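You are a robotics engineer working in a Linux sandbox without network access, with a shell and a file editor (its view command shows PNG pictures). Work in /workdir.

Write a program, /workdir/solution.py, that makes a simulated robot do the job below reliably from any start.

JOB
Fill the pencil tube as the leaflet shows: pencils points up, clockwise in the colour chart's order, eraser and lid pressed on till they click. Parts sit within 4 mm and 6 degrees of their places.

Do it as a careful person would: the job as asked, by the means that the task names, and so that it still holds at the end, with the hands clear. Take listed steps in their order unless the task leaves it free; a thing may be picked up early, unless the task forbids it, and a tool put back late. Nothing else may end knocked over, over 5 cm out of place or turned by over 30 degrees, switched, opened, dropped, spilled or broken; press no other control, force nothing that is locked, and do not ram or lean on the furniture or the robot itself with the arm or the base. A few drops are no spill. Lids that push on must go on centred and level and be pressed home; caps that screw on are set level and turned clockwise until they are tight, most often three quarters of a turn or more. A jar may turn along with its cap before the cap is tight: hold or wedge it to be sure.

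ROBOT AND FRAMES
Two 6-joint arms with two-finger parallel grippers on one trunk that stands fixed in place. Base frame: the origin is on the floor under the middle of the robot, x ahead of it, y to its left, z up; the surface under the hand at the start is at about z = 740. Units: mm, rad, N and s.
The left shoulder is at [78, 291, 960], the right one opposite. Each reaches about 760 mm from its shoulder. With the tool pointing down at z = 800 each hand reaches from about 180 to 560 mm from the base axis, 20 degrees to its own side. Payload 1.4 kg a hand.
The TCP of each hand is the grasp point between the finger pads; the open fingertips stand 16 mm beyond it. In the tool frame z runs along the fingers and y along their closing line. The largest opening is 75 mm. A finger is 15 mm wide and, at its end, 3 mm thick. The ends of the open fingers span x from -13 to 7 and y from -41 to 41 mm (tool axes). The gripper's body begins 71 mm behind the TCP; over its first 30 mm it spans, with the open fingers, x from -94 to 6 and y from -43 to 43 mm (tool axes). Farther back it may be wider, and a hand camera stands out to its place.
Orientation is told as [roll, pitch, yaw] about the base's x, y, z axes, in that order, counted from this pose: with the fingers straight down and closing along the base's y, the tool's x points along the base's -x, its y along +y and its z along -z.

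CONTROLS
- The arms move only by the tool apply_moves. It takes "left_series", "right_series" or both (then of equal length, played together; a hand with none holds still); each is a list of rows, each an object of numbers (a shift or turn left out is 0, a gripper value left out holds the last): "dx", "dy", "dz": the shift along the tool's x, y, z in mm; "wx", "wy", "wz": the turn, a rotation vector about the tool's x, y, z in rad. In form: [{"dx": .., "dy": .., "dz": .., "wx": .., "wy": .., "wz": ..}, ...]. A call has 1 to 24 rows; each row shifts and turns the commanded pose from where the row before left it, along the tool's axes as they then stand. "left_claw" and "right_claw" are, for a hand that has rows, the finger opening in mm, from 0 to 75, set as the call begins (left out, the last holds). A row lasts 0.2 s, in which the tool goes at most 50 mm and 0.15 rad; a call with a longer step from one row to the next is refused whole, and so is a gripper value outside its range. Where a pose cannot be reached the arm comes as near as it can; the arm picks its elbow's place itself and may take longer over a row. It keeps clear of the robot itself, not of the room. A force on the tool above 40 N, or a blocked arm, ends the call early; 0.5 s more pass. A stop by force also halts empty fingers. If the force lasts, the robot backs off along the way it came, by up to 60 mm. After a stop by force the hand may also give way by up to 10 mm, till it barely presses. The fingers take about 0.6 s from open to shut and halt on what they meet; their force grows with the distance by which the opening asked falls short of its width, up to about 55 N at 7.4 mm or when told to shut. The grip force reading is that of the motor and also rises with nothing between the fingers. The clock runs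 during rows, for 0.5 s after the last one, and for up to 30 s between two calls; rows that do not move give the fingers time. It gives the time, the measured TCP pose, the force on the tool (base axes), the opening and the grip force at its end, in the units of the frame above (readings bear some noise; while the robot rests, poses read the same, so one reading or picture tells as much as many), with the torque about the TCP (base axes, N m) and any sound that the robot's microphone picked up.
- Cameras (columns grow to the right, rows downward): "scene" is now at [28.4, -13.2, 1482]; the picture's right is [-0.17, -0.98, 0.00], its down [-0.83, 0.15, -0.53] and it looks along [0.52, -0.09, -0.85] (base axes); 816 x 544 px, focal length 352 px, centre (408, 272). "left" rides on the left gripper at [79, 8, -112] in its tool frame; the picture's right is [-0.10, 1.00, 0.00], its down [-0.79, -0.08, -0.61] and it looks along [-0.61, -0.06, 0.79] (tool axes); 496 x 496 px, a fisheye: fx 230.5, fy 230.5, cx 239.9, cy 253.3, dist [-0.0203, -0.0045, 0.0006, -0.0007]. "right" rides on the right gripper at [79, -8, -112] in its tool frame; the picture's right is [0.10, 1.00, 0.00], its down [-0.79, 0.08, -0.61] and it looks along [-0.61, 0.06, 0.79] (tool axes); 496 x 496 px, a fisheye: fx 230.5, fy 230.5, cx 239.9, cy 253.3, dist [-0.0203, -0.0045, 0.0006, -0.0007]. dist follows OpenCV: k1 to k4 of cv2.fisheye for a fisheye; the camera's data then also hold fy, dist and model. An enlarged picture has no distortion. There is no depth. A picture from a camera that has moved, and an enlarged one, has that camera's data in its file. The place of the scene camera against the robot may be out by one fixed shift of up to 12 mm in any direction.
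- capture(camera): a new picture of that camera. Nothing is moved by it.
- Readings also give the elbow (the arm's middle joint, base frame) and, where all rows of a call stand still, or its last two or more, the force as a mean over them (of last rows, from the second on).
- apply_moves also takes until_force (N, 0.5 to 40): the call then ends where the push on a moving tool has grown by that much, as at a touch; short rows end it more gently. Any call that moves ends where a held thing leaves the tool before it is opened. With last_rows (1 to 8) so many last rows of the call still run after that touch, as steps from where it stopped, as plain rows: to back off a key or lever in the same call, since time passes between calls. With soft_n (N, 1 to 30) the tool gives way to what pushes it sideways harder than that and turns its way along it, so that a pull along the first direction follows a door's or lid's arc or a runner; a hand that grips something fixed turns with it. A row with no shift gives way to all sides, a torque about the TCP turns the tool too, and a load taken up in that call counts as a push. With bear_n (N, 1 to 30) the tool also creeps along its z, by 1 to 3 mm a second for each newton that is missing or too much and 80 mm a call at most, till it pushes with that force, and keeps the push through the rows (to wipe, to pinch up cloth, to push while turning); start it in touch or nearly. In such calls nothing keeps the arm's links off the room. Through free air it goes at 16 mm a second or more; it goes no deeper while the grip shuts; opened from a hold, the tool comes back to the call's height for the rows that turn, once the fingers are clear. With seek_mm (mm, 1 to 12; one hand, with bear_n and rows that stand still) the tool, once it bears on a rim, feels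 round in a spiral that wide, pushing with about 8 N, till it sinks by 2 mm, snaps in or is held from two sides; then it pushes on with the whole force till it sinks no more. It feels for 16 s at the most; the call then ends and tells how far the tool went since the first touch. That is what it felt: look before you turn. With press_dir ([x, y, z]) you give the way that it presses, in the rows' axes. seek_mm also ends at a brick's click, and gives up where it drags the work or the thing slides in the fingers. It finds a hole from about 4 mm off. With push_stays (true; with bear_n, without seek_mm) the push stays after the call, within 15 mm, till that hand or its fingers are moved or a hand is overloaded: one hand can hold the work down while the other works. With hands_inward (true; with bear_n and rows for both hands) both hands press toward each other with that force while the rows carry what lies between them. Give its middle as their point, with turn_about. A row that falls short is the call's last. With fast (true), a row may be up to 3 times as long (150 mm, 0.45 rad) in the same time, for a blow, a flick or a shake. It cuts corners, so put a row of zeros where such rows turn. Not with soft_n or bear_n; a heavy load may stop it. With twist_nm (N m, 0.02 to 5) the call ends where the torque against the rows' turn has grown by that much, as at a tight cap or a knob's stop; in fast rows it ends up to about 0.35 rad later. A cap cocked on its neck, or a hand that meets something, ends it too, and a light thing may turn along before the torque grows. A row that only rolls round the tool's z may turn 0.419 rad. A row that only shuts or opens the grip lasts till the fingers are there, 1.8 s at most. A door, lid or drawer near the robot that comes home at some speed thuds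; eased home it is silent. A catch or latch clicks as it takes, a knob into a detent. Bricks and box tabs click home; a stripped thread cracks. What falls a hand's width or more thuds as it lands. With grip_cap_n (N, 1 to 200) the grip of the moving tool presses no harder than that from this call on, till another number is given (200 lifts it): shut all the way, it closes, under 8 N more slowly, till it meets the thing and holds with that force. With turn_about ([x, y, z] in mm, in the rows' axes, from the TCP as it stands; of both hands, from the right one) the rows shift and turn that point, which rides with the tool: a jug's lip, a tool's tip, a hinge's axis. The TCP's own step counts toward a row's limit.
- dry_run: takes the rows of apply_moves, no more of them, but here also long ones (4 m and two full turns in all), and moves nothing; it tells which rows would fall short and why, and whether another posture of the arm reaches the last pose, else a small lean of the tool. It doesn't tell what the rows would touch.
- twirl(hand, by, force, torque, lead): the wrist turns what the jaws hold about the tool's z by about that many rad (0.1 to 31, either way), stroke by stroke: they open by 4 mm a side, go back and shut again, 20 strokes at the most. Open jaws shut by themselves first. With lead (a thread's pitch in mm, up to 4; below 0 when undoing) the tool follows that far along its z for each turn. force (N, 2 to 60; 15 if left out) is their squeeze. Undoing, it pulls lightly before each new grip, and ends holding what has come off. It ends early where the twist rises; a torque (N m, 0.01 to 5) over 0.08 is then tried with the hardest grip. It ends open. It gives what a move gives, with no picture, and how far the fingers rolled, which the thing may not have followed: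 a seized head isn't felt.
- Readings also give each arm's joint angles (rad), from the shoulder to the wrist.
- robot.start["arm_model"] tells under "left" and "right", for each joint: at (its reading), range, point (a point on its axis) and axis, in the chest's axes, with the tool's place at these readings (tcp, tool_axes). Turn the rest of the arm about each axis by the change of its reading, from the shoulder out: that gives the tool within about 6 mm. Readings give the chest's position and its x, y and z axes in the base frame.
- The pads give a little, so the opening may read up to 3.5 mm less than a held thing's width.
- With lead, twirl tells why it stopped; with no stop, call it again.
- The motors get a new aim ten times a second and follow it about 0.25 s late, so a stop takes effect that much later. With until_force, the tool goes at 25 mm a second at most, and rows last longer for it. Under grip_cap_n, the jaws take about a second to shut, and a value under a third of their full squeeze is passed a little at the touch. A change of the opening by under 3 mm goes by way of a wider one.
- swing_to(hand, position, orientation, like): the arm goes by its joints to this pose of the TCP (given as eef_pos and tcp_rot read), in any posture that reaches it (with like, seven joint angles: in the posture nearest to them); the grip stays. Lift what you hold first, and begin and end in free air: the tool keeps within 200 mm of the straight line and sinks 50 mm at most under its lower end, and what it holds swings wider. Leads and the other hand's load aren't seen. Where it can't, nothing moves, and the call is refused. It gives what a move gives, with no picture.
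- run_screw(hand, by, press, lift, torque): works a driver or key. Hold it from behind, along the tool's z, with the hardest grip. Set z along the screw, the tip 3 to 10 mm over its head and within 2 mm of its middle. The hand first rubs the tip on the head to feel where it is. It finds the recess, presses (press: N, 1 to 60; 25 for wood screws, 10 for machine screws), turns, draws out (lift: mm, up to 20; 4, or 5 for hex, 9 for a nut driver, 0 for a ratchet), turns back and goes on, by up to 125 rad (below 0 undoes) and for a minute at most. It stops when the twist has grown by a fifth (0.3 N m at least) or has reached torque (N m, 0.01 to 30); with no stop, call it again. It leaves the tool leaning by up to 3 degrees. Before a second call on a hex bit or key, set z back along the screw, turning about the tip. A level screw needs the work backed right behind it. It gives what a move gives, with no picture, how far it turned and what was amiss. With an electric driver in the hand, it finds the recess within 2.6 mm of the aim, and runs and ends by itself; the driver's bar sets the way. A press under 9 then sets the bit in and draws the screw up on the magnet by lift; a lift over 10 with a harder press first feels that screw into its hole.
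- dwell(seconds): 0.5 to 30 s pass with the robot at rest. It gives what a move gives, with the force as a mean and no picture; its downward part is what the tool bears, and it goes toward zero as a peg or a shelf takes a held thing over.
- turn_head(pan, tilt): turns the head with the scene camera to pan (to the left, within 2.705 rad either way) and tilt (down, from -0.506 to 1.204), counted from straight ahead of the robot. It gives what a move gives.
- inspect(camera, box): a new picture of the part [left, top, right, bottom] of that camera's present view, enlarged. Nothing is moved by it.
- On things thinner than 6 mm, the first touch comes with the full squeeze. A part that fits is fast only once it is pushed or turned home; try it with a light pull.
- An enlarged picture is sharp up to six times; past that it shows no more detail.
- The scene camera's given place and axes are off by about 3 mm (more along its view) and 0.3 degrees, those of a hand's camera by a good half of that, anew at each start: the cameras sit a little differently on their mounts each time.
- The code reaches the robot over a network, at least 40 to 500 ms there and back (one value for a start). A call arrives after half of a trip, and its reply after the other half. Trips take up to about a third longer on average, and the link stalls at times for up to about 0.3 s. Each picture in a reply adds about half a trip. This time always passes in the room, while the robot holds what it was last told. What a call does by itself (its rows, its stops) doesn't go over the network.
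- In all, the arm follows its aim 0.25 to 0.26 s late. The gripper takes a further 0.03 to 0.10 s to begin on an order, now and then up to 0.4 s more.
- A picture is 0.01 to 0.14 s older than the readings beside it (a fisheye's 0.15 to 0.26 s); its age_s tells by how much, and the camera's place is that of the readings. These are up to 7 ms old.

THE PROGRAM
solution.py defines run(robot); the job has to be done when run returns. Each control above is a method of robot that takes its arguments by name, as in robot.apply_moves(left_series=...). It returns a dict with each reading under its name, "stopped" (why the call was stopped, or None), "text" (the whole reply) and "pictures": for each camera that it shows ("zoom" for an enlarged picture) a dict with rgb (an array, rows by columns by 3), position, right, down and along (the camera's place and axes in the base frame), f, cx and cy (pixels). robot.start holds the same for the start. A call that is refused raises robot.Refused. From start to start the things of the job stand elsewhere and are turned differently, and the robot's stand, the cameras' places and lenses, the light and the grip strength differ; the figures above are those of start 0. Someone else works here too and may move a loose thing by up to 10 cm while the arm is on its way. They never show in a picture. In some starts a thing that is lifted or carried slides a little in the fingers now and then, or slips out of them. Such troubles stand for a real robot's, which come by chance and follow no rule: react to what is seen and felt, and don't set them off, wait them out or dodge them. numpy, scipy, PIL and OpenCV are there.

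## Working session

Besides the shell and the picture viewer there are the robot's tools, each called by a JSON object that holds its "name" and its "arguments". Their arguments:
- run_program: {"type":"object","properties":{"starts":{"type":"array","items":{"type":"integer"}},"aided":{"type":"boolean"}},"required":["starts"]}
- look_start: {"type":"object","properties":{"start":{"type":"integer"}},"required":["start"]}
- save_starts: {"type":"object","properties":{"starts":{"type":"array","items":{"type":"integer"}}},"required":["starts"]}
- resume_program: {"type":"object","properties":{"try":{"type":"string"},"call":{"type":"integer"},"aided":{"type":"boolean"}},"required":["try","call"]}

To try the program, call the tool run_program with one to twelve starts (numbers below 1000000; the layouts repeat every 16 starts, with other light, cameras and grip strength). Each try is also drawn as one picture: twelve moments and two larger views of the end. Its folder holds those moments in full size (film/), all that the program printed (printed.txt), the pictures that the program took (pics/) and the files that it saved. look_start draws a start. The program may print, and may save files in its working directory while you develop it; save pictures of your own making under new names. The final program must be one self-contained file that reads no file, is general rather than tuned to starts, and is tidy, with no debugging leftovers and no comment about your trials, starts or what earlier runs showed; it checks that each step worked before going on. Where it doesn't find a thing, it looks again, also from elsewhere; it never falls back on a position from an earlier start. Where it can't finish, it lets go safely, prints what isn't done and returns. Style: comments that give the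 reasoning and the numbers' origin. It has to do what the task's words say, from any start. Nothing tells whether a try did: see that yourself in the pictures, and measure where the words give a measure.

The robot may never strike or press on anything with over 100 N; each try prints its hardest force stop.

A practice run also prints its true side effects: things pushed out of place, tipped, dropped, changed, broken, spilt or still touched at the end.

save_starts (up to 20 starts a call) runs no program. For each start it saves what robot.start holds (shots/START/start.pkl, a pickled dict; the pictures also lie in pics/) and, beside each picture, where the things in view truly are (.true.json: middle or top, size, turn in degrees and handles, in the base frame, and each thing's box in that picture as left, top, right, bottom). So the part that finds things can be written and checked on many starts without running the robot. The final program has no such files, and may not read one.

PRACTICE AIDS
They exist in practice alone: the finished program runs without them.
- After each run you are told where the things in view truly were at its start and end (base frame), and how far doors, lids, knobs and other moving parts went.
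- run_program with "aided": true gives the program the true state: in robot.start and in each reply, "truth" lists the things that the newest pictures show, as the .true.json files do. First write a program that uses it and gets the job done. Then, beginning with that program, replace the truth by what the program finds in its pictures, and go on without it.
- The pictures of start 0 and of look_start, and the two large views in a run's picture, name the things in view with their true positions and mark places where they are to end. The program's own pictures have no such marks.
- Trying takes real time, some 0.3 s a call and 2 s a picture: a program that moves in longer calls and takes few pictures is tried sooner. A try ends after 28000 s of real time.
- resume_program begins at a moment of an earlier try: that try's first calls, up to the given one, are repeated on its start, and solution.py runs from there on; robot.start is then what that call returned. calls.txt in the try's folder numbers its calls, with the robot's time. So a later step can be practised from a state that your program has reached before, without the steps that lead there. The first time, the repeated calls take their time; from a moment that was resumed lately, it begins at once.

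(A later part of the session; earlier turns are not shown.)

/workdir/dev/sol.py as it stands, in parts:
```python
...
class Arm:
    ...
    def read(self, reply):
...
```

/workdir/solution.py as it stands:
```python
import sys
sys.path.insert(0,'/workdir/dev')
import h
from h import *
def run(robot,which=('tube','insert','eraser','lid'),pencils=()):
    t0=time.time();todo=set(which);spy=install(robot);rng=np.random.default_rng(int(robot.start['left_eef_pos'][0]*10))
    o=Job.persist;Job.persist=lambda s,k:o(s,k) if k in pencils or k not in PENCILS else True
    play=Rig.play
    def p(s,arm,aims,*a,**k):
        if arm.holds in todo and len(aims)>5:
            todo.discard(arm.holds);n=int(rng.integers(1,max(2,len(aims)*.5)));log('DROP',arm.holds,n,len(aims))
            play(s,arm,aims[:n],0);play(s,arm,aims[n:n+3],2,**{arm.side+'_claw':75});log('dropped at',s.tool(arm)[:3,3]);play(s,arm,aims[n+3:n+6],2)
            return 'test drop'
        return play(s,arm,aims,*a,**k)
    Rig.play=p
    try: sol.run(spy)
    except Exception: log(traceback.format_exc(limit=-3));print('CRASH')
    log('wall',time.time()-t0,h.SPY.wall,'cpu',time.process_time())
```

```bash
cd /workdir/dev; tail -n +331 parts/7_job.py
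```

```text
    def back_off(self, arm, opening):
        """Open the fingers and draw them off what is between them."""
        arm.holds = None
        self.rig.claw(arm, opening)
        self.rig.glide(arm, backed(self.rig.tool(arm), 48), PAD, 8, stride=20, leg=25)

    def set_down(self, arm, taker):
        """Put the held part on the table, lowering it until the table bears it, and let go."""
        rig, name = self.rig, arm.holds
        rig.park(arm)
        with suppress(Setback):  # even unseen it has to be put down
            self.see_load(arm, [arm.side])
        grip = self.bare_place(arm, taker)
        rig.travel(arm, self.reach(arm, shifted(grip, 45 * Z)))
        rig.glide(arm, shifted(grip, 8 * Z), PAD, 2, 0.03, leg=20)
        self.lower(arm, shifted(grip, -12 * Z))
        pose = self.world.pose(name)
        gap = carry(pose, SHAPES[name].skin)[:, 2].min() - TABLE
        self.world.attach(name, None, shifted(pose, -Z * gap), spread(4, 0.03))
        self.back_off(arm, PARTS[name].opening)
        rig.park(arm)

    def pick(self, name):
        """Take a loose part, if possible with a hold from which the job can go on."""
        plans = list(self.plans(name))
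        direct = [plan for plan in plans if min(plan.taking, plan.fitting) > HOPELESS]

        def merit(plan):  # a tilt of 0.6 rad keeps both the hand's camera off the table and the wrist low
            return (min(plan.taking, plan.fitting) if direct else plan.taking) - 0.5 * abs(plan.tilt - 0.6)
        plan = max(direct or plans, key=merit)
        if plan.taking <= HOPELESS:
            raise Setback(f"no hand reaches the {name}")
        self.take(plan.arm, name, plan.grip, PARTS[name].opening)
        if not self.entered(name):
            self.lift(plan.arm, 35)
        return plan.arm

    def hand_over(self, giver):
        """Pass a pencil to the other hand, which takes it from above, next to its point."""
        rig, world, name = self.rig, self.world, giver.holds
        rig.look(giver.side, [name])  # midway between the pads, it shows how that camera sits
        taker = self.other(giver)
        tilt = self.fitting_tilt(taker, name)[1]
        origin, axis = (v * [1, giver.outward, 1] for v in HANDOVER)
        held, options = world.relative(giver.side + " tool", name), []
        on_flats = bearing(held[:, 1]) - np.pi / 2  # the giver's pads have settled on two flats
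        for spin in np.radians(np.arange(0, 360, 20)):
            pose = along(origin, axis) @ frame(turn=Z * spin)
            for flat in on_flats + np.radians(np.arange(0, 360, 60)):
                grip = frame(turn=Z * flat) @ gripping(Z * PARTS[name].grip, 0, tilt)
                room = min(room_left(world.joints(arm, backed(pose @ tool, distance)))
                           for arm, tool in ((giver, held), (taker, grip)) for distance in (0, 65))
                options.append((room, pose @ held, grip))
        _, offer, grip = max(options, key=lambda option: option[0])
        rig.travel(giver, self.reach(giver, offer))
        world.loosen(giver.side + " tool", 2 * PLAY)  # with its wrist bent up, an arm sags differently
        self.see_load(giver, ["scene", giver.side])  # the giver's own camera sees it end on
        self.take(taker, name, lambda: world.pose(name) @ grip, 30)
        self.back_off(giver, 30)
        rig.park(giver)
        return taker

    def approach(self, arm, heading):
        """Carry the held part over its mouth and bring it down to just above that."""
        rig, top = self.rig, self.clear_height(arm.holds)
        rig.travel(arm, self.reach(arm, self.over(arm, top, heading)))
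        self.see_load(arm, [arm.side, "scene"])
        self.gauge(arm, ["scene"] if top > 30 else [arm.side], 0)
        if top > 30:  # down between the pencils, in short legs that stay within their gaps
            rig.glide(arm, self.over(arm, top - 15, heading), self.on_load(arm), 1.5)
            self.gauge(arm, [arm.side], 0.1)
            rig.glide(arm, self.over(arm, 14, heading), self.on_load(arm), 2.5, leg=24)
            self.gauge(arm, [arm.side], 0.1)
        rig.glide(arm, self.over(arm, 7, heading), self.on_load(arm), 1.5, leg=20)

    def sink(self, arm, heading):
        """Lower the held part into its mouth. False if it lands on the rim or does not click.

        A step that makes no way is followed by a shorter one with more push: aiming far below
        what bears the part would only drive the hand sideways.
        """
        rig, world, name = self.rig, self.world, arm.holds
        part = PARTS[name]
        # A pencil slides the rest of its way, as the fingers must stay above the others' points.
        end = (POINTS + 18 - self.hold(arm)[0] if name in PENCILS else part.seat) - part.mouth
        clicks, leg, push, unseen = rig.clicks, 4.0, 0, 0
        height = self.foot(name)[2]
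        for _ in range(40):
            leg = min(leg, max((height - end) / 2, 3))
            goal = self.over(arm, max(height - leg, end - 1), heading)
            try:
                rig.steer(arm, goal, self.on_load(arm, max(-height, 0)), allowance(0.6), 4, push)
            except Setback:  # a hard push may be stopped as a blocked arm
                break
            gone = height - self.foot(name)[2]
            height, unseen = height - gone, unseen + gone
            if rig.clicks > clicks if part.press else height < end + 1.5:
                return True
            # Under a hard push the arm gives, which its readings show as way made.
            stalled = gone < min(0.3 * leg, 1) or push > 8 and part.press
            if stalled and name in PENCILS and height < end + 9:
                return True  # it is well in its hole, and slides more freely once let go
            if stalled:
                leg, push = 2, push + min(2 + push / 3, 3.5)
            else:
                leg, push = np.clip(1.6 * gone, 2, 9), push * (gone < leg)
            if (stalled and push > 3) or unseen > 20:
                world.loosen(part.base, NUDGE)
                foot, unseen = self.gauge(arm, [arm.side], 0.5), 0
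                height = foot[2]
                # On the rim, more push would only build up until the hand jumps aside.
                on_rim = height > (-2 if part.press else -6)
                hopeless = push > (3 if name in PENCILS else 6) or np.hypot(*foot[:2]) > 1.5
                if push > max(part.press, 9) or (on_rim and hopeless):
                    break
        return rig.clicks > clicks if part.press else height < max(end + 3, -15)

    def insert(self, arm, heading):
        """Line the held part up just above its mouth and sink it, afresh if it does not go in."""
        rig, name, silent_presses = self.rig, arm.holds, 0
        part, cameras = PARTS[name], [arm.side, "scene"]
        for _ in range(6):
            if self.gauge(arm, cameras, 0.3)[2] > 0:
                rig.glide(arm, self.over(arm, 2.5, heading), self.on_load(arm), 0.6, stride=4)
            if self.sink(arm, heading):
                return
            rig.relax(arm)
            # A click between two calls goes unheard, and lifting would then take the base along.
            # So a part that is down on its seat is pressed once more, which has to vouch for it.
            if part.press and self.gauge(arm, cameras, 0.5)[2] < part.seat - part.mouth + 1.5:
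                silent_presses += 1
                if silent_presses == 2:
                    return
                continue
            if name in PENCILS:
                self.follow_turn()
            rig.glide(arm, self.over(arm, 5, heading), self.on_load(arm), 2, stride=5, leg=12)
        raise Setback(f"the {name} does not go home on the {part.base}")

    def release(self, arm):
        """Let go of the held part and measure, from the hand and from the head, that it is home."""
        rig, world, name = self.rig, self.world, arm.holds
        base, play = PARTS[name].base, PARTS[name].play
        rig.relax(arm)
        if name in PENCILS and np.hypot(*self.gauge(arm, ["scene"], 1)[:2]) > 6:
            raise Setback(f"the {name} has missed its hole")
        held = world.relative(name, base)
        seat, drop = frame(self.seat(name), Z * bearing(held[:, 0])), max(held[2, 3] - PARTS[name].seat, 0)
        leeway = spread((play, play, 2 + min(drop, 4)), (play / 70, play / 70, 0.1))
        world.attach(name, base, world.pose(base) @ seat, leeway)
        self.back_off(arm, PARTS[name].opening)
        for other in {base, world.parent[base]} - {None, "holder"}:
            world.loosen(other, NUDGE)
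        from_hand = rig.look(arm.side, [name, base])[name]
        low = from_hand and self.is_home(name)  # the head may take a point behind a pencil for its own
        rig.park(arm)
        if name in PENCILS:  # from above, the hand's camera may have taken a neighbour for it
            world.attach(name, base, world.pose(base) @ seat, leeway)
            self.follow_turn()
        from_head = rig.look("scene", [name, base])[name]
        seen = from_head or (from_hand and (from_head is None or name not in PENCILS))
        if not seen:  # it may have stuck where it was let go
            leeway = spread((1, 1, 3 + drop / 2), (0.03, 0.03, 0.1))
            world.attach(name, base, world.pose(base) @ held, leeway)
        if not (seen and (low or self.is_home(name))):
            raise Setback(f"the {name} does not sit home")
        if name in PENCILS:  # its hole tells its place better than the pictures do
            world.attach(name, base, world.pose(base) @ seat, leeway)

    # -- the steps

    def fit(self, name):
        """Bring a part home from whatever state it is in, if need be by way of the table."""
        arm = next((arm for arm in self.arms if arm.holds == name), None)
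        for _ in range(4):
            if arm is None:
                self.finder.locate(name)
                if self.is_home(name):
                    return
                arm = self.pick(name)
            if self.suits(arm):
                break
            fitter = max(self.arms, key=lambda arm: self.fitting_tilt(arm, name)[0])
            self.set_down(arm, self.other(fitter) if name in PENCILS else fitter)
            arm = None
        else:
            raise Setback(f"no hand reaches both the {name} and the {PARTS[name].base}")
        if name in PENCILS and self.hold(arm)[0] < 100:
            arm = self.hand_over(arm)
        if self.entered(name):
            heading = bearing(self.rig.tool(arm)[:, 1]) - np.pi / 2
        else:
            heading = self.fitting_heading(arm, name, self.hold(arm)[1])[1]
            if name == PENCILS[0]:
                self.choose_first_hole(heading)
            self.approach(arm, heading)
        self.insert(arm, heading)
        self.pressed.add(name)
        self.release(arm)

    def choose_first_hole(self, heading):
        """The last holes, which are the hardest to see, are to face the head and the hand."""
        insert = self.world.pose("insert")
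        to_head = unit(self.world.pose("scene")[:2, 3] - insert[:2, 3])
        open_side = bearing(to_head - [np.cos(heading), np.sin(heading)])
        self.first_hole = round((open_side - bearing(insert[:, 0])) / (2 * np.pi / 10) - 0.5)

    def lose(self, arm):
        """The load has slipped out. Over its mouth it may have fallen in, so it is sought there first."""
        name, arm.holds = arm.holds, None
        base = PARTS[name].base
        if self.world.knows(base) and np.hypot(*self.foot(name)[:2]) < 6:
            seat = self.world.pose(base) @ frame(self.seat(name))
            self.world.attach(name, None, seat, spread((1, 1, 3), 0.02))
        else:
            self.finder.lose(name)

    def recover(self):
        """After a setback: feel what is still held, draw both hands away and find the holder."""
        for arm in sorted(self.arms, key=lambda arm: bool(arm.holds)):
            name = arm.holds
            if name:
                self.rig.claw(arm, 0, PARTS[name].squeeze)
                if arm.width < 0.4 * PARTS[name].width:
                    self.lose(arm)
            if arm.parked:
                continue
            self.rig.relax(arm)
            with suppress(Setback):  # where the straight way out ends, parking seeks another
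                if not arm.holds:
                    self.back_off(arm, max(arm.opening, min(arm.width + 12, 75)))
                elif self.world.knows(PARTS[name].base) and np.hypot(*self.foot(name)[:2]) < 60:
                    self.lift(arm, max(self.clear_height(name) - self.foot(name)[2], 1))
            self.rig.park(arm)
        if self.finder.locate("holder") and self.world.parent.get("insert") == "tube":
            self.world.loosen("insert", spread(0, (0, 0, 0.15)))  # it may have been turned as well
        self.follow_turn()

    def persist(self, name):
        """Try a step several times; True once it has worked."""
        for attempt, self.veer in enumerate((0, 0, 0.6, -0.6, 0, 1.2, -1.2, 0)):
            try:
                if attempt or not self.world.knows("holder"):
                    self.recover()
                self.fit(name)
                return True
            except Setback as setback:
                print(f"{name}: {setback}")
        return False

    def work(self):
        """Do all steps in their order; gives the parts that are not fitted."""
        for arm in self.arms:
            with suppress(Setback):  # what it hides then is searched for when its turn comes
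                self.rig.park(arm)
        self.finder.begin()
        left = list(itertools.dropwhile(self.persist, PARTS))
        if left:
            self.leave()
        return left

    def leave(self):
        """Give up safely: put down what is held and get the hands out of the way."""
        for _ in range(3):
            with suppress(Setback):
                self.recover()
            with suppress(Setback):
                for arm in self.arms:
                    if arm.holds:
                        self.set_down(arm, arm)
                return


def run(robot):
    left = Job(robot).work()
    print("Not fitted: " + ", ".join(left) if left else "The pencil tube is filled and closed.")
```

```bash
cd /workdir/dev; cp -r parts parts_028; cp sol.py sol_028.py; cp sol.py /workdir/solution.py; python3 -m pyflakes /workdir/solution.py 2>&1 | head; python3 -c "
import ast;ast.parse(open('/workdir/solution.py').read());print('ok')"; grep -nE "truth|open\(|\.json|pickle|start [0-9]" /workdir/solution.py; awk 'length>108' /workdir/solution.py | wc -l
```

```text
python3.13: No module named pyflakes
ok
0
```

{"name": "run_program", "arguments": {"starts": [80,81,82,83,84,85,86,87,88,121,90,91], "aided": false}}

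```text
start 80: the program ran to its end; ended at 1657 s after 1015 calls; force stops 0; side effects: none; picture: runs/028_start80/film.png
truly, at the start (base frame, mm): round stone holder middle [500.0, -155.0, 755.0], turned -93.0 degrees; short card tube middle [336.0, -186.0, 784.0], turned -6.0 degrees; ten-hole insert middle [665.0, -321.0, 796.0], turned 175.0 degrees; red drawing pencil middle [519.0, 103.0, 761.0], turned -89.0 degrees; orange drawing pencil middle [521.0, 7.0, 761.0], turned -89.0 degrees; yellow drawing pencil middle [519.0, 175.0, 761.0], turned -89.0 degrees; green drawing pencil middle [520.0, 55.0, 761.0], turned -89.0 degrees; teal drawing pencil middle [521.0, -41.0, 761.0], turned -89.0 degrees; blue drawing pencil middle [519.0, 127.0, 761.0], turned -89.0 degrees; purple drawing pencil middle [520.0, 31.0, 761.0], turned -89.0 degrees; pink drawing pencil middle [519.0, 151.0, 761.0], turned -89.0 degrees; brown drawing pencil middle [521.0, -17.0, 761.0], turned -89.0 degrees; black drawing pencil middle [520.0, 79.0, 761.0], turned -89.0 degrees; round cap eraser middle [642.0, -141.0, 752.0], turned 79.0 degrees; tall clear lid middle [569.0, -530.0, 801.0], turned -104.0 degrees; pencil tray middle [520.0, 67.0, 750.0], turned -89.0 degrees
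truly, at the end (base frame, mm): round stone holder middle [500.0, -155.0, 755.0], turned -93.0 degrees; short card tube middle [501.0, -156.0, 794.0], turned -12.0 degrees; ten-hole insert middle [501.0, -156.0, 810.0], turned -141.0 degrees; red drawing pencil middle [483.0, -157.0, 844.0], turned -103.0 degrees; orange drawing pencil middle [486.0, -146.0, 844.0], turned -100.0 degrees; yellow drawing pencil middle [494.0, -139.0, 844.0], turned -103.0 degrees; green drawing pencil middle [505.0, -139.0, 844.0], turned -99.0 degrees; teal drawing pencil middle [514.0, -145.0, 844.0], turned -106.0 degrees; blue drawing pencil middle [519.0, -155.0, 844.0], turned -104.0 degrees; purple drawing pencil middle [516.0, -166.0, 844.0], turned -111.0 degrees; pink drawing pencil middle [507.0, -172.0, 844.0], turned -106.0 degrees; brown drawing pencil middle [496.0, -174.0, 844.0], turned -138.0 degrees; black drawing pencil middle [487.0, -167.0, 844.0], turned -105.0 degrees; round cap eraser middle [501.0, -156.0, 870.0], turned 82.0 degrees; tall clear lid middle [501.0, -156.0, 879.0], turned -39.0 degrees; teal t-shirt middle [524.0, -720.0, 775.0]
The pencil tube is filled and closed.

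start 81: the program ran to its end; ended at 1893 s after 1051 calls; force stops 0; side effects: none; picture: runs/028_start81/film.png
truly, at the start (base frame, mm): round stone holder middle [533.0, -146.0, 755.0], turned -92.0 degrees; short card tube middle [654.0, -231.0, 784.0], turned -140.0 degrees; ten-hole insert middle [370.0, -213.0, 796.0], turned 157.0 degrees; red drawing pencil middle [520.0, 101.0, 761.0], turned -90.0 degrees; orange drawing pencil middle [520.0, 5.0, 761.0], turned -90.0 degrees; yellow drawing pencil middle [520.0, 173.0, 761.0], turned -90.0 degrees; green drawing pencil middle [520.0, 53.0, 761.0], turned -90.0 degrees; teal drawing pencil middle [520.0, -43.0, 761.0], turned -90.0 degrees; blue drawing pencil middle [520.0, 125.0, 761.0], turned -90.0 degrees; purple drawing pencil middle [520.0, 29.0, 761.0], turned -90.0 degrees; pink drawing pencil middle [520.0, 149.0, 761.0], turned -90.0 degrees; brown drawing pencil middle [520.0, -19.0, 761.0], turned -90.0 degrees; black drawing pencil middle [520.0, 77.0, 761.0], turned -90.0 degrees; round cap eraser middle [615.0, -499.0, 752.0], turned -48.0 degrees; tall clear lid middle [660.0, -364.0, 801.0], turned -88.0 degrees; pencil tray middle [520.0, 65.0, 750.0], turned -90.0 degrees
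truly, at the end (base frame, mm): round stone holder middle [533.0, -146.0, 755.0], turned -92.0 degrees; short card tube middle [534.0, -146.0, 794.0], turned -89.0 degrees; ten-hole insert middle [534.0, -146.0, 810.0], turned 68.0 degrees; red drawing pencil middle [516.0, -145.0, 844.0], turned -74.0 degrees; orange drawing pencil middle [520.0, -135.0, 844.0], turned -112.0 degrees; yellow drawing pencil middle [530.0, -129.0, 844.0], turned -103.0 degrees; green drawing pencil middle [540.0, -129.0, 844.0], turned -112.0 degrees; teal drawing pencil middle [549.0, -137.0, 844.0], turned 166.0 degrees; blue drawing pencil middle [552.0, -148.0, 844.0], turned -105.0 degrees; purple drawing pencil middle [547.0, -157.0, 844.0], turned -108.0 degrees; pink drawing pencil middle [537.0, -163.0, 844.0], turned -106.0 degrees; brown drawing pencil middle [527.0, -162.0, 844.0], turned -116.0 degrees; black drawing pencil middle [518.0, -155.0, 844.0], turned -104.0 degrees; round cap eraser middle [534.0, -146.0, 870.0], turned 27.0 degrees; tall clear lid middle [534.0, -146.0, 879.0], turned -36.0 degrees; teal t-shirt middle [524.0, -720.0, 775.0]
insert: the right arm was stopped: stopped in row 8 (right hand): the held thing left the tool; the commanded pose is now the measured one
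teal: the right hand was held up
The pencil tube is filled and closed.

start 82: the program ran to its end; ended at 1503 s after 921 calls; force stops 0; side effects: none; picture: runs/028_start82/film.png
truly, at the start (base frame, mm): round stone holder middle [459.0, -99.0, 755.0], turned 98.0 degrees; short card tube middle [550.0, -284.0, 790.0], turned 104.0 degrees; ten-hole insert middle [378.0, -262.0, 796.0], turned 13.0 degrees; red drawing pencil middle [520.0, 151.0, 761.0], turned -90.0 degrees; orange drawing pencil middle [520.0, 55.0, 761.0], turned -90.0 degrees; yellow drawing pencil middle [520.0, 223.0, 761.0], turned -90.0 degrees; green drawing pencil middle [520.0, 103.0, 761.0], turned -90.0 degrees; teal drawing pencil middle [520.0, 7.0, 761.0], turned -90.0 degrees; blue drawing pencil middle [520.0, 175.0, 761.0], turned -90.0 degrees; purple drawing pencil middle [520.0, 79.0, 761.0], turned -90.0 degrees; pink drawing pencil middle [520.0, 199.0, 761.0], turned -90.0 degrees; brown drawing pencil middle [520.0, 31.0, 761.0], turned -90.0 degrees; black drawing pencil middle [520.0, 127.0, 761.0], turned -90.0 degrees; round cap eraser middle [649.0, -183.0, 752.0], turned 30.0 degrees; tall clear lid middle [422.0, -488.0, 801.0], turned -89.0 degrees; pencil tray middle [520.0, 115.0, 750.0], turned -90.0 degrees
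truly, at the end (base frame, mm): round stone holder middle [459.0, -99.0, 755.0], turned 98.0 degrees; short card tube middle [460.0, -99.0, 794.0], turned 126.0 degrees; ten-hole insert middle [460.0, -99.0, 810.0], turned 58.0 degrees; red drawing pencil middle [443.0, -106.0, 844.0], turned -64.0 degrees; orange drawing pencil middle [442.0, -95.0, 844.0], turned -93.0 degrees; yellow drawing pencil middle [449.0, -85.0, 844.0], turned -90.0 degrees; green drawing pencil middle [459.0, -81.0, 844.0], turned -95.0 degrees; teal drawing pencil middle [469.0, -84.0, 844.0], turned -98.0 degrees; blue drawing pencil middle [476.0, -92.0, 844.0], turned -109.0 degrees; purple drawing pencil middle [477.0, -103.0, 844.0], turned -96.0 degrees; pink drawing pencil middle [471.0, -113.0, 844.0], turned -84.0 degrees; brown drawing pencil middle [461.0, -116.0, 844.0], turned -102.0 degrees; black drawing pencil middle [450.0, -114.0, 844.0], turned -96.0 degrees; round cap eraser middle [460.0, -99.0, 870.0], turned 70.0 degrees; tall clear lid middle [460.0, -99.0, 879.0], turned -7.0 degrees; teal t-shirt middle [524.0, -670.0, 775.0]
The pencil tube is filled and closed.

start 83: the program ran to its end; ended at 1717 s after 1032 calls; force stops 0; side effects: none; picture: runs/028_start83/film.png
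truly, at the start (base frame, mm): round stone holder middle [505.0, -155.0, 755.0], turned -87.0 degrees; short card tube middle [514.0, -407.0, 790.0], turned -50.0 degrees; ten-hole insert middle [393.0, -124.0, 796.0], turned -9.0 degrees; red drawing pencil middle [520.0, 101.0, 761.0], turned -90.0 degrees; orange drawing pencil middle [520.0, 5.0, 761.0], turned -90.0 degrees; yellow drawing pencil middle [520.0, 173.0, 761.0], turned -90.0 degrees; green drawing pencil middle [520.0, 53.0, 761.0], turned -90.0 degrees; teal drawing pencil middle [520.0, -43.0, 761.0], turned -90.0 degrees; blue drawing pencil middle [520.0, 125.0, 761.0], turned -90.0 degrees; purple drawing pencil middle [520.0, 29.0, 761.0], turned -90.0 degrees; pink drawing pencil middle [520.0, 149.0, 761.0], turned -90.0 degrees; brown drawing pencil middle [520.0, -19.0, 761.0], turned -90.0 degrees; black drawing pencil middle [520.0, 77.0, 761.0], turned -90.0 degrees; round cap eraser middle [673.0, -240.0, 752.0], turned -68.0 degrees; tall clear lid middle [650.0, -318.0, 801.0], turned -161.0 degrees; pencil tray middle [520.0, 65.0, 750.0], turned -90.0 degrees
truly, at the end (base frame, mm): round stone holder middle [505.0, -155.0, 755.0], turned -87.0 degrees; short card tube middle [506.0, -155.0, 794.0], turned 14.0 degrees; ten-hole insert middle [506.0, -155.0, 810.0], turned 0.0 degrees; red drawing pencil middle [487.0, -155.0, 844.0], turned -87.0 degrees; orange drawing pencil middle [491.0, -144.0, 844.0], turned -107.0 degrees; yellow drawing pencil middle [500.0, -138.0, 844.0], turned -95.0 degrees; green drawing pencil middle [511.0, -138.0, 844.0], turned -99.0 degrees; teal drawing pencil middle [521.0, -144.0, 844.0], turned -114.0 degrees; blue drawing pencil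 middle [524.0, -155.0, 844.0], turned -108.0 degrees; purple drawing pencil middle [520.0, -165.0, 844.0], turned -107.0 degrees; pink drawing pencil middle [511.0, -171.0, 844.0], turned -103.0 degrees; brown drawing pencil middle [501.0, -172.0, 844.0], turned -134.0 degrees; black drawing pencil middle [491.0, -166.0, 844.0], turned -107.0 degrees; round cap eraser middle [506.0, -155.0, 870.0], turned -9.0 degrees; tall clear lid middle [506.0, -155.0, 879.0], turned -114.0 degrees; teal t-shirt middle [524.0, -720.0, 775.0]
The pencil tube is filled and closed.

start 84: the program ran to its end; ended at 1764 s after 1042 calls; force stops 0; side effects: none; picture: runs/028_start84/film.png
truly, at the start (base frame, mm): round stone holder middle [515.0, -50.0, 755.0], turned -90.0 degrees; short card tube middle [551.0, -214.0, 790.0], turned 44.0 degrees; ten-hole insert middle [484.0, -303.0, 802.0], turned -153.0 degrees; red drawing pencil middle [526.0, 197.0, 761.0], turned -94.0 degrees; orange drawing pencil middle [519.0, 101.0, 761.0], turned -94.0 degrees; yellow drawing pencil middle [531.0, 268.0, 761.0], turned -94.0 degrees; green drawing pencil middle [523.0, 149.0, 761.0], turned -94.0 degrees; teal drawing pencil middle [516.0, 53.0, 761.0], turned -94.0 degrees; blue drawing pencil middle [528.0, 220.0, 761.0], turned -94.0 degrees; purple drawing pencil middle [521.0, 125.0, 761.0], turned -94.0 degrees; pink drawing pencil middle [529.0, 244.0, 761.0], turned -94.0 degrees; brown drawing pencil middle [518.0, 77.0, 761.0], turned -94.0 degrees; black drawing pencil middle [524.0, 173.0, 761.0], turned -94.0 degrees; round cap eraser middle [419.0, -77.0, 752.0], turned 163.0 degrees; tall clear lid middle [652.0, -217.0, 801.0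], turned -168.0 degrees; pencil tray middle [524.0, 161.0, 750.0], turned -94.0 degrees
truly, at the end (base frame, mm): round stone holder middle [515.0, -50.0, 755.0], turned -90.0 degrees; short card tube middle [516.0, -50.0, 794.0], turned 75.0 degrees; ten-hole insert middle [516.0, -50.0, 810.0], turned -97.0 degrees; red drawing pencil middle [498.0, -53.0, 844.0], turned -88.0 degrees; orange drawing pencil middle [500.0, -42.0, 844.0], turned -118.0 degrees; yellow drawing pencil middle [507.0, -35.0, 844.0], turned -91.0 degrees; green drawing pencil middle [518.0, -32.0, 844.0], turned -91.0 degrees; teal drawing pencil middle [528.0, -37.0, 844.0], turned -92.0 degrees; blue drawing pencil middle [534.0, -47.0, 844.0], turned -90.0 degrees; purple drawing pencil middle [532.0, -57.0, 844.0], turned -103.0 degrees; pink drawing pencil middle [524.0, -66.0, 844.0], turned -100.0 degrees; brown drawing pencil middle [514.0, -67.0, 844.0], turned -131.0 degrees; black drawing pencil middle [504.0, -63.0, 844.0], turned -98.0 degrees; round cap eraser middle [516.0, -50.0, 870.0], turned -167.0 degrees; tall clear lid middle [516.0, -50.0, 879.0], turned -121.0 degrees; teal t-shirt middle [524.0, -620.0, 775.0]
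The pencil tube is filled and closed.

start 85: the program ran to its end; ended at 1479 s after 1044 calls; force stops 0; side effects: none; picture: runs/028_start85/film.png
truly, at the start (base frame, mm): round stone holder middle [375.0, -151.0, 755.0], turned 81.0 degrees; short card tube middle [606.0, -151.0, 784.0], turned -153.0 degrees; ten-hole insert middle [350.0, -323.0, 796.0], turned -129.0 degrees; red drawing pencil middle [520.0, 101.0, 761.0], turned -90.0 degrees; orange drawing pencil middle [520.0, 5.0, 761.0], turned -90.0 degrees; yellow drawing pencil middle [520.0, 173.0, 761.0], turned -90.0 degrees; green drawing pencil middle [520.0, 53.0, 761.0], turned -90.0 degrees; teal drawing pencil middle [520.0, -43.0, 761.0], turned -90.0 degrees; blue drawing pencil middle [520.0, 125.0, 761.0], turned -90.0 degrees; purple drawing pencil middle [520.0, 29.0, 761.0], turned -90.0 degrees; pink drawing pencil middle [520.0, 149.0, 761.0], turned -90.0 degrees; brown drawing pencil middle [520.0, -19.0, 761.0], turned -90.0 degrees; black drawing pencil middle [520.0, 77.0, 761.0], turned -90.0 degrees; round cap eraser middle [570.0, -552.0, 752.0], turned 126.0 degrees; tall clear lid middle [652.0, -503.0, 801.0], turned -59.0 degrees; pencil tray middle [520.0, 65.0, 750.0], turned -90.0 degrees
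truly, at the end (base frame, mm): round stone holder middle [376.0, -150.0, 755.0], turned 81.0 degrees; short card tube middle [376.0, -150.0, 794.0], turned -122.0 degrees; ten-hole insert middle [376.0, -150.0, 810.0], turned -60.0 degrees; red drawing pencil middle [358.0, -154.0, 844.0], turned -132.0 degrees; orange drawing pencil middle [360.0, -143.0, 844.0], turned -102.0 degrees; yellow drawing pencil middle [367.0, -135.0, 844.0], turned -100.0 degrees; green drawing pencil middle [378.0, -132.0, 844.0], turned -108.0 degrees; teal drawing pencil middle [388.0, -137.0, 844.0], turned -77.0 degrees; blue drawing pencil middle [393.0, -146.0, 844.0], turned -126.0 degrees; purple drawing pencil middle [392.0, -157.0, 844.0], turned -99.0 degrees; pink drawing pencil middle [385.0, -166.0, 844.0], turned -104.0 degrees; brown drawing pencil middle [374.0, -168.0, 844.0], turned -139.0 degrees; black drawing pencil middle [364.0, -164.0, 844.0], turned -144.0 degrees; round cap eraser middle [376.0, -150.0, 870.0], turned -137.0 degrees; tall clear lid middle [376.0, -150.0, 879.0], turned 4.0 degrees; teal t-shirt middle [524.0, -720.0, 775.0]
The pencil tube is filled and closed.

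start 86: the program ran to its end; ended at 578 s after 393 calls; force stops 0; side effects: pt lid is still touched; picture: runs/028_start86/film.png
truly, at the start (base frame, mm): round stone holder middle [503.0, -148.0, 755.0], turned -88.0 degrees; short card tube middle [637.0, -201.0, 784.0], turned 144.0 degrees; ten-hole insert middle [650.0, -385.0, 796.0], turned 148.0 degrees; red drawing pencil middle [520.0, 101.0, 761.0], turned -90.0 degrees; orange drawing pencil middle [520.0, 5.0, 761.0], turned -90.0 degrees; yellow drawing pencil middle [520.0, 173.0, 761.0], turned -90.0 degrees; green drawing pencil middle [520.0, 53.0, 761.0], turned -90.0 degrees; teal drawing pencil middle [520.0, -43.0, 761.0], turned -90.0 degrees; blue drawing pencil middle [520.0, 125.0, 761.0], turned -90.0 degrees; purple drawing pencil middle [520.0, 29.0, 761.0], turned -90.0 degrees; pink drawing pencil middle [520.0, 149.0, 761.0], turned -90.0 degrees; brown drawing pencil middle [520.0, -19.0, 761.0], turned -90.0 degrees; black drawing pencil middle [520.0, 77.0, 761.0], turned -90.0 degrees; round cap eraser middle [493.0, -423.0, 758.0], turned -108.0 degrees; tall clear lid middle [485.0, -294.0, 807.0], turned 88.0 degrees; tube tray middle [515.0, -340.0, 747.0], turned -90.0 degrees
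truly, at the end (base frame, mm): round stone holder middle [505.0, -150.0, 755.0], turned -88.0 degrees; short card tube middle [599.0, -177.0, 768.0], turned -166.0 degrees; ten-hole insert middle [413.0, 4.0, 770.0], turned 81.0 degrees; red drawing pencil middle [531.0, 119.0, 761.0], turned -89.0 degrees; orange drawing pencil middle [537.0, 20.0, 763.0], turned -93.0 degrees; yellow drawing pencil middle [530.0, 191.0, 761.0], turned -89.0 degrees; green drawing pencil middle [532.0, 71.0, 761.0], turned -89.0 degrees; teal drawing pencil middle [464.0, -82.0, 767.0], turned 166.0 degrees; blue drawing pencil middle [531.0, 143.0, 761.0], turned -89.0 degrees; purple drawing pencil middle [532.0, 47.0, 761.0], turned -89.0 degrees; pink drawing pencil middle [531.0, 167.0, 761.0], turned -89.0 degrees; brown drawing pencil middle [514.0, -46.0, 755.0], turned -151.0 degrees; black drawing pencil middle [532.0, 95.0, 761.0], turned -89.0 degrees; round cap eraser middle [355.0, 5.0, 753.0], turned -77.0 degrees; tall clear lid middle [211.0, -139.0, 769.0], turned -45.0 degrees; teal t-shirt middle [524.0, -720.0, 775.0]
eraser: the eraser does not go home on the insert
eraser: the insert is not where it was
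eraser: the insert is not where it was
eraser: the right camera does not show the eraser where it was
eraser: the right camera does not show the eraser where it was
eraser: the right camera does not show the eraser where it was
eraser: the right camera does not show the eraser where it was
eraser: the right camera does not show the eraser where it was
Not fitted: eraser, red, orange, yellow, green, teal, blue, purple, pink, brown, black, lid

start 87: the program ran to its end; ended at 1388 s after 959 calls; force stops 0; side effects: none; picture: runs/028_start87/film.png
truly, at the start (base frame, mm): round stone holder middle [557.0, -253.0, 755.0], turned -84.0 degrees; short card tube middle [642.0, -437.0, 784.0], turned 66.0 degrees; ten-hole insert middle [621.0, -634.0, 796.0], turned -110.0 degrees; red drawing pencil middle [519.0, -3.0, 761.0], turned -90.0 degrees; orange drawing pencil middle [519.0, -99.0, 761.0], turned -90.0 degrees; yellow drawing pencil middle [520.0, 69.0, 761.0], turned -90.0 degrees; green drawing pencil middle [519.0, -51.0, 761.0], turned -90.0 degrees; teal drawing pencil middle [519.0, -147.0, 761.0], turned -90.0 degrees; blue drawing pencil middle [520.0, 21.0, 761.0], turned -90.0 degrees; purple drawing pencil middle [519.0, -75.0, 761.0], turned -90.0 degrees; pink drawing pencil middle [520.0, 45.0, 761.0], turned -90.0 degrees; brown drawing pencil middle [519.0, -123.0, 761.0], turned -90.0 degrees; black drawing pencil middle [519.0, -27.0, 761.0], turned -90.0 degrees; round cap eraser middle [553.0, -516.0, 758.0], turned -28.0 degrees; tall clear lid middle [366.0, -352.0, 801.0], turned -145.0 degrees; pencil tray middle [520.0, -39.0, 750.0], turned -90.0 degrees
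truly, at the end (base frame, mm): round stone holder middle [557.0, -253.0, 755.0], turned -84.0 degrees; short card tube middle [558.0, -253.0, 794.0], turned 128.0 degrees; ten-hole insert middle [558.0, -253.0, 810.0], turned -26.0 degrees; red drawing pencil middle [541.0, -245.0, 844.0], turned -117.0 degrees; orange drawing pencil middle [549.0, -237.0, 844.0], turned -90.0 degrees; yellow drawing pencil middle [560.0, -235.0, 844.0], turned -117.0 degrees; green drawing pencil middle [570.0, -240.0, 844.0], turned -121.0 degrees; teal drawing pencil middle [575.0, -249.0, 844.0], turned -129.0 degrees; blue drawing pencil middle [574.0, -261.0, 844.0], turned -125.0 degrees; purple drawing pencil middle [566.0, -268.0, 844.0], turned -86.0 degrees; pink drawing pencil middle [556.0, -270.0, 844.0], turned -121.0 degrees; brown drawing pencil middle [545.0, -266.0, 844.0], turned -124.0 degrees; black drawing pencil middle [540.0, -256.0, 844.0], turned -129.0 degrees; round cap eraser middle [558.0, -253.0, 870.0], turned 34.0 degrees; tall clear lid middle [558.0, -253.0, 879.0], turned -90.0 degrees; tube tray middle [515.0, -440.0, 747.0], turned -90.0 degrees
The pencil tube is filled and closed.

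start 88: the program ran to its end; ended at 1471 s after 934 calls; force stops 0; side effects: none; picture: runs/028_start88/film.png
truly, at the start (base frame, mm): round stone holder middle [525.0, -153.0, 755.0], turned -93.0 degrees; short card tube middle [569.0, -305.0, 790.0], turned -108.0 degrees; ten-hole insert middle [358.0, -390.0, 796.0], turned -7.0 degrees; red drawing pencil middle [532.0, 104.0, 761.0], turned -85.0 degrees; orange drawing pencil middle [541.0, 8.0, 761.0], turned -85.0 degrees; yellow drawing pencil middle [525.0, 175.0, 761.0], turned -85.0 degrees; green drawing pencil middle [536.0, 56.0, 761.0], turned -85.0 degrees; teal drawing pencil middle [545.0, -40.0, 761.0], turned -85.0 degrees; blue drawing pencil middle [530.0, 127.0, 761.0], turned -85.0 degrees; purple drawing pencil middle [538.0, 32.0, 761.0], turned -85.0 degrees; pink drawing pencil middle [527.0, 151.0, 761.0], turned -85.0 degrees; brown drawing pencil middle [543.0, -16.0, 761.0], turned -85.0 degrees; black drawing pencil middle [534.0, 80.0, 761.0], turned -85.0 degrees; round cap eraser middle [625.0, -531.0, 752.0], turned 32.0 degrees; tall clear lid middle [401.0, -142.0, 801.0], turned -31.0 degrees; tube tray middle [515.0, -340.0, 747.0], turned -90.0 degrees
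truly, at the end (base frame, mm): round stone holder middle [525.0, -153.0, 755.0], turned -93.0 degrees; short card tube middle [526.0, -152.0, 794.0], turned -45.0 degrees; ten-hole insert middle [526.0, -152.0, 810.0], turned 64.0 degrees; red drawing pencil middle [508.0, -150.0, 844.0], turned -141.0 degrees; orange drawing pencil middle [512.0, -139.0, 844.0], turned -87.0 degrees; yellow drawing pencil middle [523.0, -135.0, 844.0], turned -119.0 degrees; green drawing pencil middle [534.0, -136.0, 844.0], turned -94.0 degrees; teal drawing pencil middle [542.0, -144.0, 844.0], turned -120.0 degrees; blue drawing pencil middle [543.0, -155.0, 844.0], turned -110.0 degrees; purple drawing pencil middle [538.0, -165.0, 844.0], turned -102.0 degrees; pink drawing pencil middle [529.0, -170.0, 844.0], turned -117.0 degrees; brown drawing pencil middle [518.0, -168.0, 844.0], turned -134.0 degrees; black drawing pencil middle [510.0, -161.0, 844.0], turned -106.0 degrees; round cap eraser middle [526.0, -152.0, 870.0], turned 118.0 degrees; tall clear lid middle [526.0, -152.0, 879.0], turned -4.0 degrees; teal t-shirt middle [524.0, -720.0, 775.0]
The pencil tube is filled and closed.

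start 121: the program ran to its end; ended at 2429 s after 1308 calls; force stops 0; side effects: none; picture: runs/028_start121/film.png
truly, at the start (base frame, mm): round stone holder middle [631.0, 131.0, 755.0], turned 139.0 degrees; short card tube middle [392.0, 103.0, 784.0], turned 44.0 degrees; ten-hole insert middle [704.0, -21.0, 802.0], turned 179.0 degrees; red drawing pencil middle [437.0, 297.0, 761.0], turned -45.0 degrees; orange drawing pencil middle [505.0, 229.0, 761.0], turned -45.0 degrees; yellow drawing pencil middle [387.0, 348.0, 761.0], turned -45.0 degrees; green drawing pencil middle [471.0, 263.0, 761.0], turned -45.0 degrees; teal drawing pencil middle [539.0, 195.0, 761.0], turned -45.0 degrees; blue drawing pencil middle [420.0, 314.0, 761.0], turned -45.0 degrees; purple drawing pencil middle [488.0, 246.0, 761.0], turned -45.0 degrees; pink drawing pencil middle [403.0, 331.0, 761.0], turned -45.0 degrees; brown drawing pencil middle [522.0, 212.0, 761.0], turned -45.0 degrees; black drawing pencil middle [454.0, 280.0, 761.0], turned -45.0 degrees; round cap eraser middle [632.0, -125.0, 752.0], turned -163.0 degrees; tall clear lid middle [566.0, -28.0, 801.0], turned -57.0 degrees; pencil tray middle [463.0, 272.0, 750.0], turned -45.0 degrees
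truly, at the end (base frame, mm): round stone holder middle [631.0, 131.0, 755.0], turned 139.0 degrees; short card tube middle [632.0, 130.0, 794.0], turned 31.0 degrees; ten-hole insert middle [632.0, 130.0, 810.0], turned 172.0 degrees; red drawing pencil middle [614.0, 133.0, 844.0], turned -58.0 degrees; orange drawing pencil middle [619.0, 142.0, 844.0], turned -65.0 degrees; yellow drawing pencil middle [629.0, 148.0, 844.0], turned -57.0 degrees; green drawing pencil middle [639.0, 146.0, 844.0], turned -72.0 degrees; teal drawing pencil middle [647.0, 139.0, 844.0], turned -64.0 degrees; blue drawing pencil middle [650.0, 128.0, 844.0], turned -67.0 degrees; purple drawing pencil middle [644.0, 118.0, 844.0], turned -63.0 degrees; pink drawing pencil middle [635.0, 113.0, 844.0], turned -102.0 degrees; brown drawing pencil middle [624.0, 114.0, 844.0], turned -78.0 degrees; black drawing pencil middle [616.0, 122.0, 844.0], turned -70.0 degrees; round cap eraser middle [632.0, 130.0, 870.0], turned 171.0 degrees; tall clear lid middle [632.0, 130.0, 879.0], turned -65.0 degrees
The pencil tube is filled and closed.

start 90: the program ran to its end; ended at 1352 s after 967 calls; force stops 0; side effects: none; picture: runs/028_start90/film.png
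truly, at the start (base frame, mm): round stone holder middle [525.0, -152.0, 755.0], turned -86.0 degrees; short card tube middle [384.0, -123.0, 784.0], turned -180.0 degrees; ten-hole insert middle [525.0, -390.0, 802.0], turned -107.0 degrees; red drawing pencil middle [528.0, 99.0, 761.0], turned -90.0 degrees; orange drawing pencil middle [528.0, 3.0, 761.0], turned -90.0 degrees; yellow drawing pencil middle [528.0, 171.0, 761.0], turned -90.0 degrees; green drawing pencil middle [528.0, 51.0, 761.0], turned -90.0 degrees; teal drawing pencil middle [528.0, -45.0, 761.0], turned -90.0 degrees; blue drawing pencil middle [528.0, 123.0, 761.0], turned -90.0 degrees; purple drawing pencil middle [528.0, 27.0, 761.0], turned -90.0 degrees; pink drawing pencil middle [528.0, 147.0, 761.0], turned -90.0 degrees; brown drawing pencil middle [528.0, -21.0, 761.0], turned -90.0 degrees; black drawing pencil middle [528.0, 75.0, 761.0], turned -90.0 degrees; round cap eraser middle [440.0, -369.0, 758.0], turned -158.0 degrees; tall clear lid middle [645.0, -165.0, 801.0], turned 12.0 degrees; tube tray middle [514.0, -348.0, 747.0], turned -94.0 degrees
truly, at the end (base frame, mm): round stone holder middle [525.0, -152.0, 755.0], turned -86.0 degrees; short card tube middle [526.0, -152.0, 794.0], turned -166.0 degrees; ten-hole insert middle [526.0, -152.0, 810.0], turned -61.0 degrees; red drawing pencil middle [509.0, -156.0, 844.0], turned -130.0 degrees; orange drawing pencil middle [510.0, -145.0, 844.0], turned -105.0 degrees; yellow drawing pencil middle [518.0, -136.0, 844.0], turned -93.0 degrees; green drawing pencil middle [529.0, -134.0, 844.0], turned -131.0 degrees; teal drawing pencil middle [538.0, -139.0, 844.0], turned -100.0 degrees; blue drawing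 pencil middle [544.0, -148.0, 844.0], turned -126.0 degrees; purple drawing pencil middle [542.0, -159.0, 844.0], turned -104.0 degrees; pink drawing pencil middle [535.0, -167.0, 844.0], turned -81.0 degrees; brown drawing pencil middle [524.0, -169.0, 844.0], turned -121.0 degrees; black drawing pencil middle [514.0, -165.0, 844.0], turned -117.0 degrees; round cap eraser middle [526.0, -152.0, 870.0], turned -101.0 degrees; tall clear lid middle [526.0, -152.0, 879.0], turned -8.0 degrees; teal t-shirt middle [524.0, -720.0, 775.0]
The pencil tube is filled and closed.

start 91: the program ran to its end; ended at 253 s after 144 calls; force stops 0; side effects: none; picture: runs/028_start91/film.png
truly, at the start (base frame, mm): round stone holder middle [516.0, -101.0, 755.0], turned 92.0 degrees; short card tube middle [534.0, -219.0, 790.0], turned 43.0 degrees; ten-hole insert middle [370.0, -318.0, 796.0], turned 13.0 degrees; red drawing pencil middle [537.0, 154.0, 761.0], turned -82.0 degrees; orange drawing pencil middle [551.0, 59.0, 761.0], turned -82.0 degrees; yellow drawing pencil middle [527.0, 226.0, 761.0], turned -82.0 degrees; green drawing pencil middle [544.0, 107.0, 761.0], turned -82.0 degrees; teal drawing pencil middle [558.0, 12.0, 761.0], turned -82.0 degrees; blue drawing pencil middle [534.0, 178.0, 761.0], turned -82.0 degrees; purple drawing pencil middle [548.0, 83.0, 761.0], turned -82.0 degrees; pink drawing pencil middle [530.0, 202.0, 761.0], turned -82.0 degrees; brown drawing pencil middle [555.0, 36.0, 761.0], turned -82.0 degrees; black drawing pencil middle [541.0, 131.0, 761.0], turned -82.0 degrees; round cap eraser middle [603.0, -162.0, 752.0], turned -163.0 degrees; tall clear lid middle [640.0, -312.0, 801.0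], turned -114.0 degrees; tube tray middle [515.0, -290.0, 747.0], turned -90.0 degrees
truly, at the end (base frame, mm): round stone holder middle [516.0, -101.0, 755.0], turned 92.0 degrees; short card tube middle [516.0, -101.0, 794.0], turned 87.0 degrees; ten-hole insert middle [516.0, -102.0, 810.0], turned 68.0 degrees; red drawing pencil middle [537.0, 154.0, 761.0], turned -82.0 degrees; orange drawing pencil middle [551.0, 59.0, 761.0], turned -82.0 degrees; yellow drawing pencil middle [527.0, 226.0, 761.0], turned -82.0 degrees; green drawing pencil middle [544.0, 107.0, 761.0], turned -82.0 degrees; teal drawing pencil middle [558.0, 12.0, 761.0], turned -82.0 degrees; blue drawing pencil middle [534.0, 178.0, 761.0], turned -82.0 degrees; purple drawing pencil middle [548.0, 83.0, 761.0], turned -82.0 degrees; pink drawing pencil middle [530.0, 202.0, 761.0], turned -82.0 degrees; brown drawing pencil middle [555.0, 36.0, 761.0], turned -82.0 degrees; black drawing pencil middle [541.0, 131.0, 761.0], turned -82.0 degrees; round cap eraser middle [613.0, -86.0, 749.0], turned -179.0 degrees; tall clear lid middle [640.0, -312.0, 801.0], turned -114.0 degrees; teal t-shirt middle [524.0, -670.0, 775.0]
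eraser: the right camera does not show the eraser where it was
eraser: no hand reaches the eraser
eraser: no hand reaches the eraser
eraser: no hand reaches the eraser
eraser: no hand reaches the eraser
eraser: no hand reaches the eraser
eraser: no hand reaches the eraser
eraser: no hand reaches the eraser
Not fitted: eraser, red, orange, yellow, green, teal, blue, purple, pink, brown, black, lid
```

```bash
cd /workdir; ls runs/028_start86 runs/028_start86/film; ls runs/028_start86/pics | wc -l; head -c 1500 runs/028_start86/calls.txt; cat dev/wrapper.py; cat dev/show.py
```

```text
runs/028_start86:
calls.txt
film
film.png
pics
printed.txt
solution.py

runs/028_start86/film:
00_0s.png
01_20s.png
02_57s.png
03_92s.png
04_120s.png
05_157s.png
06_196s.png
07_245s.png
08_304s.png
09_399s.png
10_481s.png
11_578s.png
284
1 5.1 s apply_moves
2 5.9 s swing_to
3 10.7 s apply_moves
4 11.5 s swing_to
5 11.6 s capture
6 11.8 s inspect
7 19.4 s inspect
8 27.1 s inspect
9 37.9 s inspect
10 46.6 s inspect
11 56.5 s inspect
12 63.7 s inspect
13 64.2 s inspect
14 65.1 s inspect
15 66.3 s inspect
16 66.7 s inspect
17 67.2 s inspect
18 67.8 s inspect
19 68.4 s inspect
20 69.2 s inspect
21 69.8 s inspect
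22 70.4 s inspect
23 71.1 s inspect
24 71.7 s inspect
25 72.4 s inspect
26 73.1 s inspect
27 73.8 s inspect
28 81.2 s apply_moves
29 81.3 s inspect
30 83.3 s apply_moves
31 84.6 s apply_moves
32 84.7 s inspect
33 86.5 s apply_moves
34 86.7 s inspect
35 88.7 s apply_moves
36 89.7 s apply_moves
37 89.8 s inspect
38 91.2 s apply_moves
39 92.3 s apply_moves
40 95.3 s apply_moves
41 96.8 s apply_moves
42 101.4 s apply_moves
43 101.5 s inspect
44 102.0 s inspect
45 103.4 s apply_moves
46 104.6 s apply_moves
47 104.7 s inspect
48 105.2 s inspect
49 106.7 s apply_moves
50 107.8 s apply_moves
51 108.8 s apply_moves
52 109.8 s apply_moves
53 110.9 s apply_moves
54 111.7 s apply_moves
55 112.8 s apply_moves
56 114.0 s apply_moves
57 115.2 s apply_moves
58 116.3 s apply_moves
59 116.4 s inspect
60 117.8 s apply_moves
61 118.9 s apply_moves
62 120.1 s apply_moves
63 121.4 s apply_moves
64 122.4 s apply_moves
65 123.5 s apply_moves
66 123.6 s inspect
67 130.9 s apply_moves
68 131.8 s swing_to
69 131.9 s inspect
70 132.5 s inspect
71 138.5 s apply_moves
72 138.6 s inspect
73 140.3 s apply_moves
74 141.5 s apply_moves
75 import sys
sys.path.insert(0,'/workdir/dev')
import h
from h import *
def run(robot):
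    t0=time.time()
    try: sol.run(install(robot))
    except Exception: log(traceback.format_exc(limit=-3));print('CRASH')
    log('wall',time.time()-t0,h.SPY.wall,'cpu',time.process_time())
from t1 import *
import sys,zlib,glob
def get(run,n):
    cam,names,d,wood,w0,w1=pickle.loads(zlib.decompress(open(glob.glob(f'/workdir/runs/{run}/L/{n:04d}.pkl')[0],'rb').read()))
    d['rgb']=cv2.imdecode(d['rgb'],1)[:,:,::-1];return cam,names,Picture(cam,d,wood),pickle.loads(w0),pickle.loads(w1)
if __name__=='__main__':
    ims=[];L=[]
    for a in sys.argv[1:]:
        if '_' in a: run=a.replace('_','_start');continue
        n=int(a.rstrip('r'));cam,names,pic,w0,w=get(run,n);im=draw(w,pic,[x for x in names if w.knows(x)],scale=2,robot=a[-1]=='r');L.append(f'{run} {n}')
        ims.append(im[:,(im.shape[1]-im.shape[0])//2:][:,:im.shape[0]])
    mont(ims,'/workdir/v/a.jpg',3 if len(ims)!=4 else 2,500 if len(ims)>4 else 600,L)
```

View /workdir/runs/028_start86/film.png

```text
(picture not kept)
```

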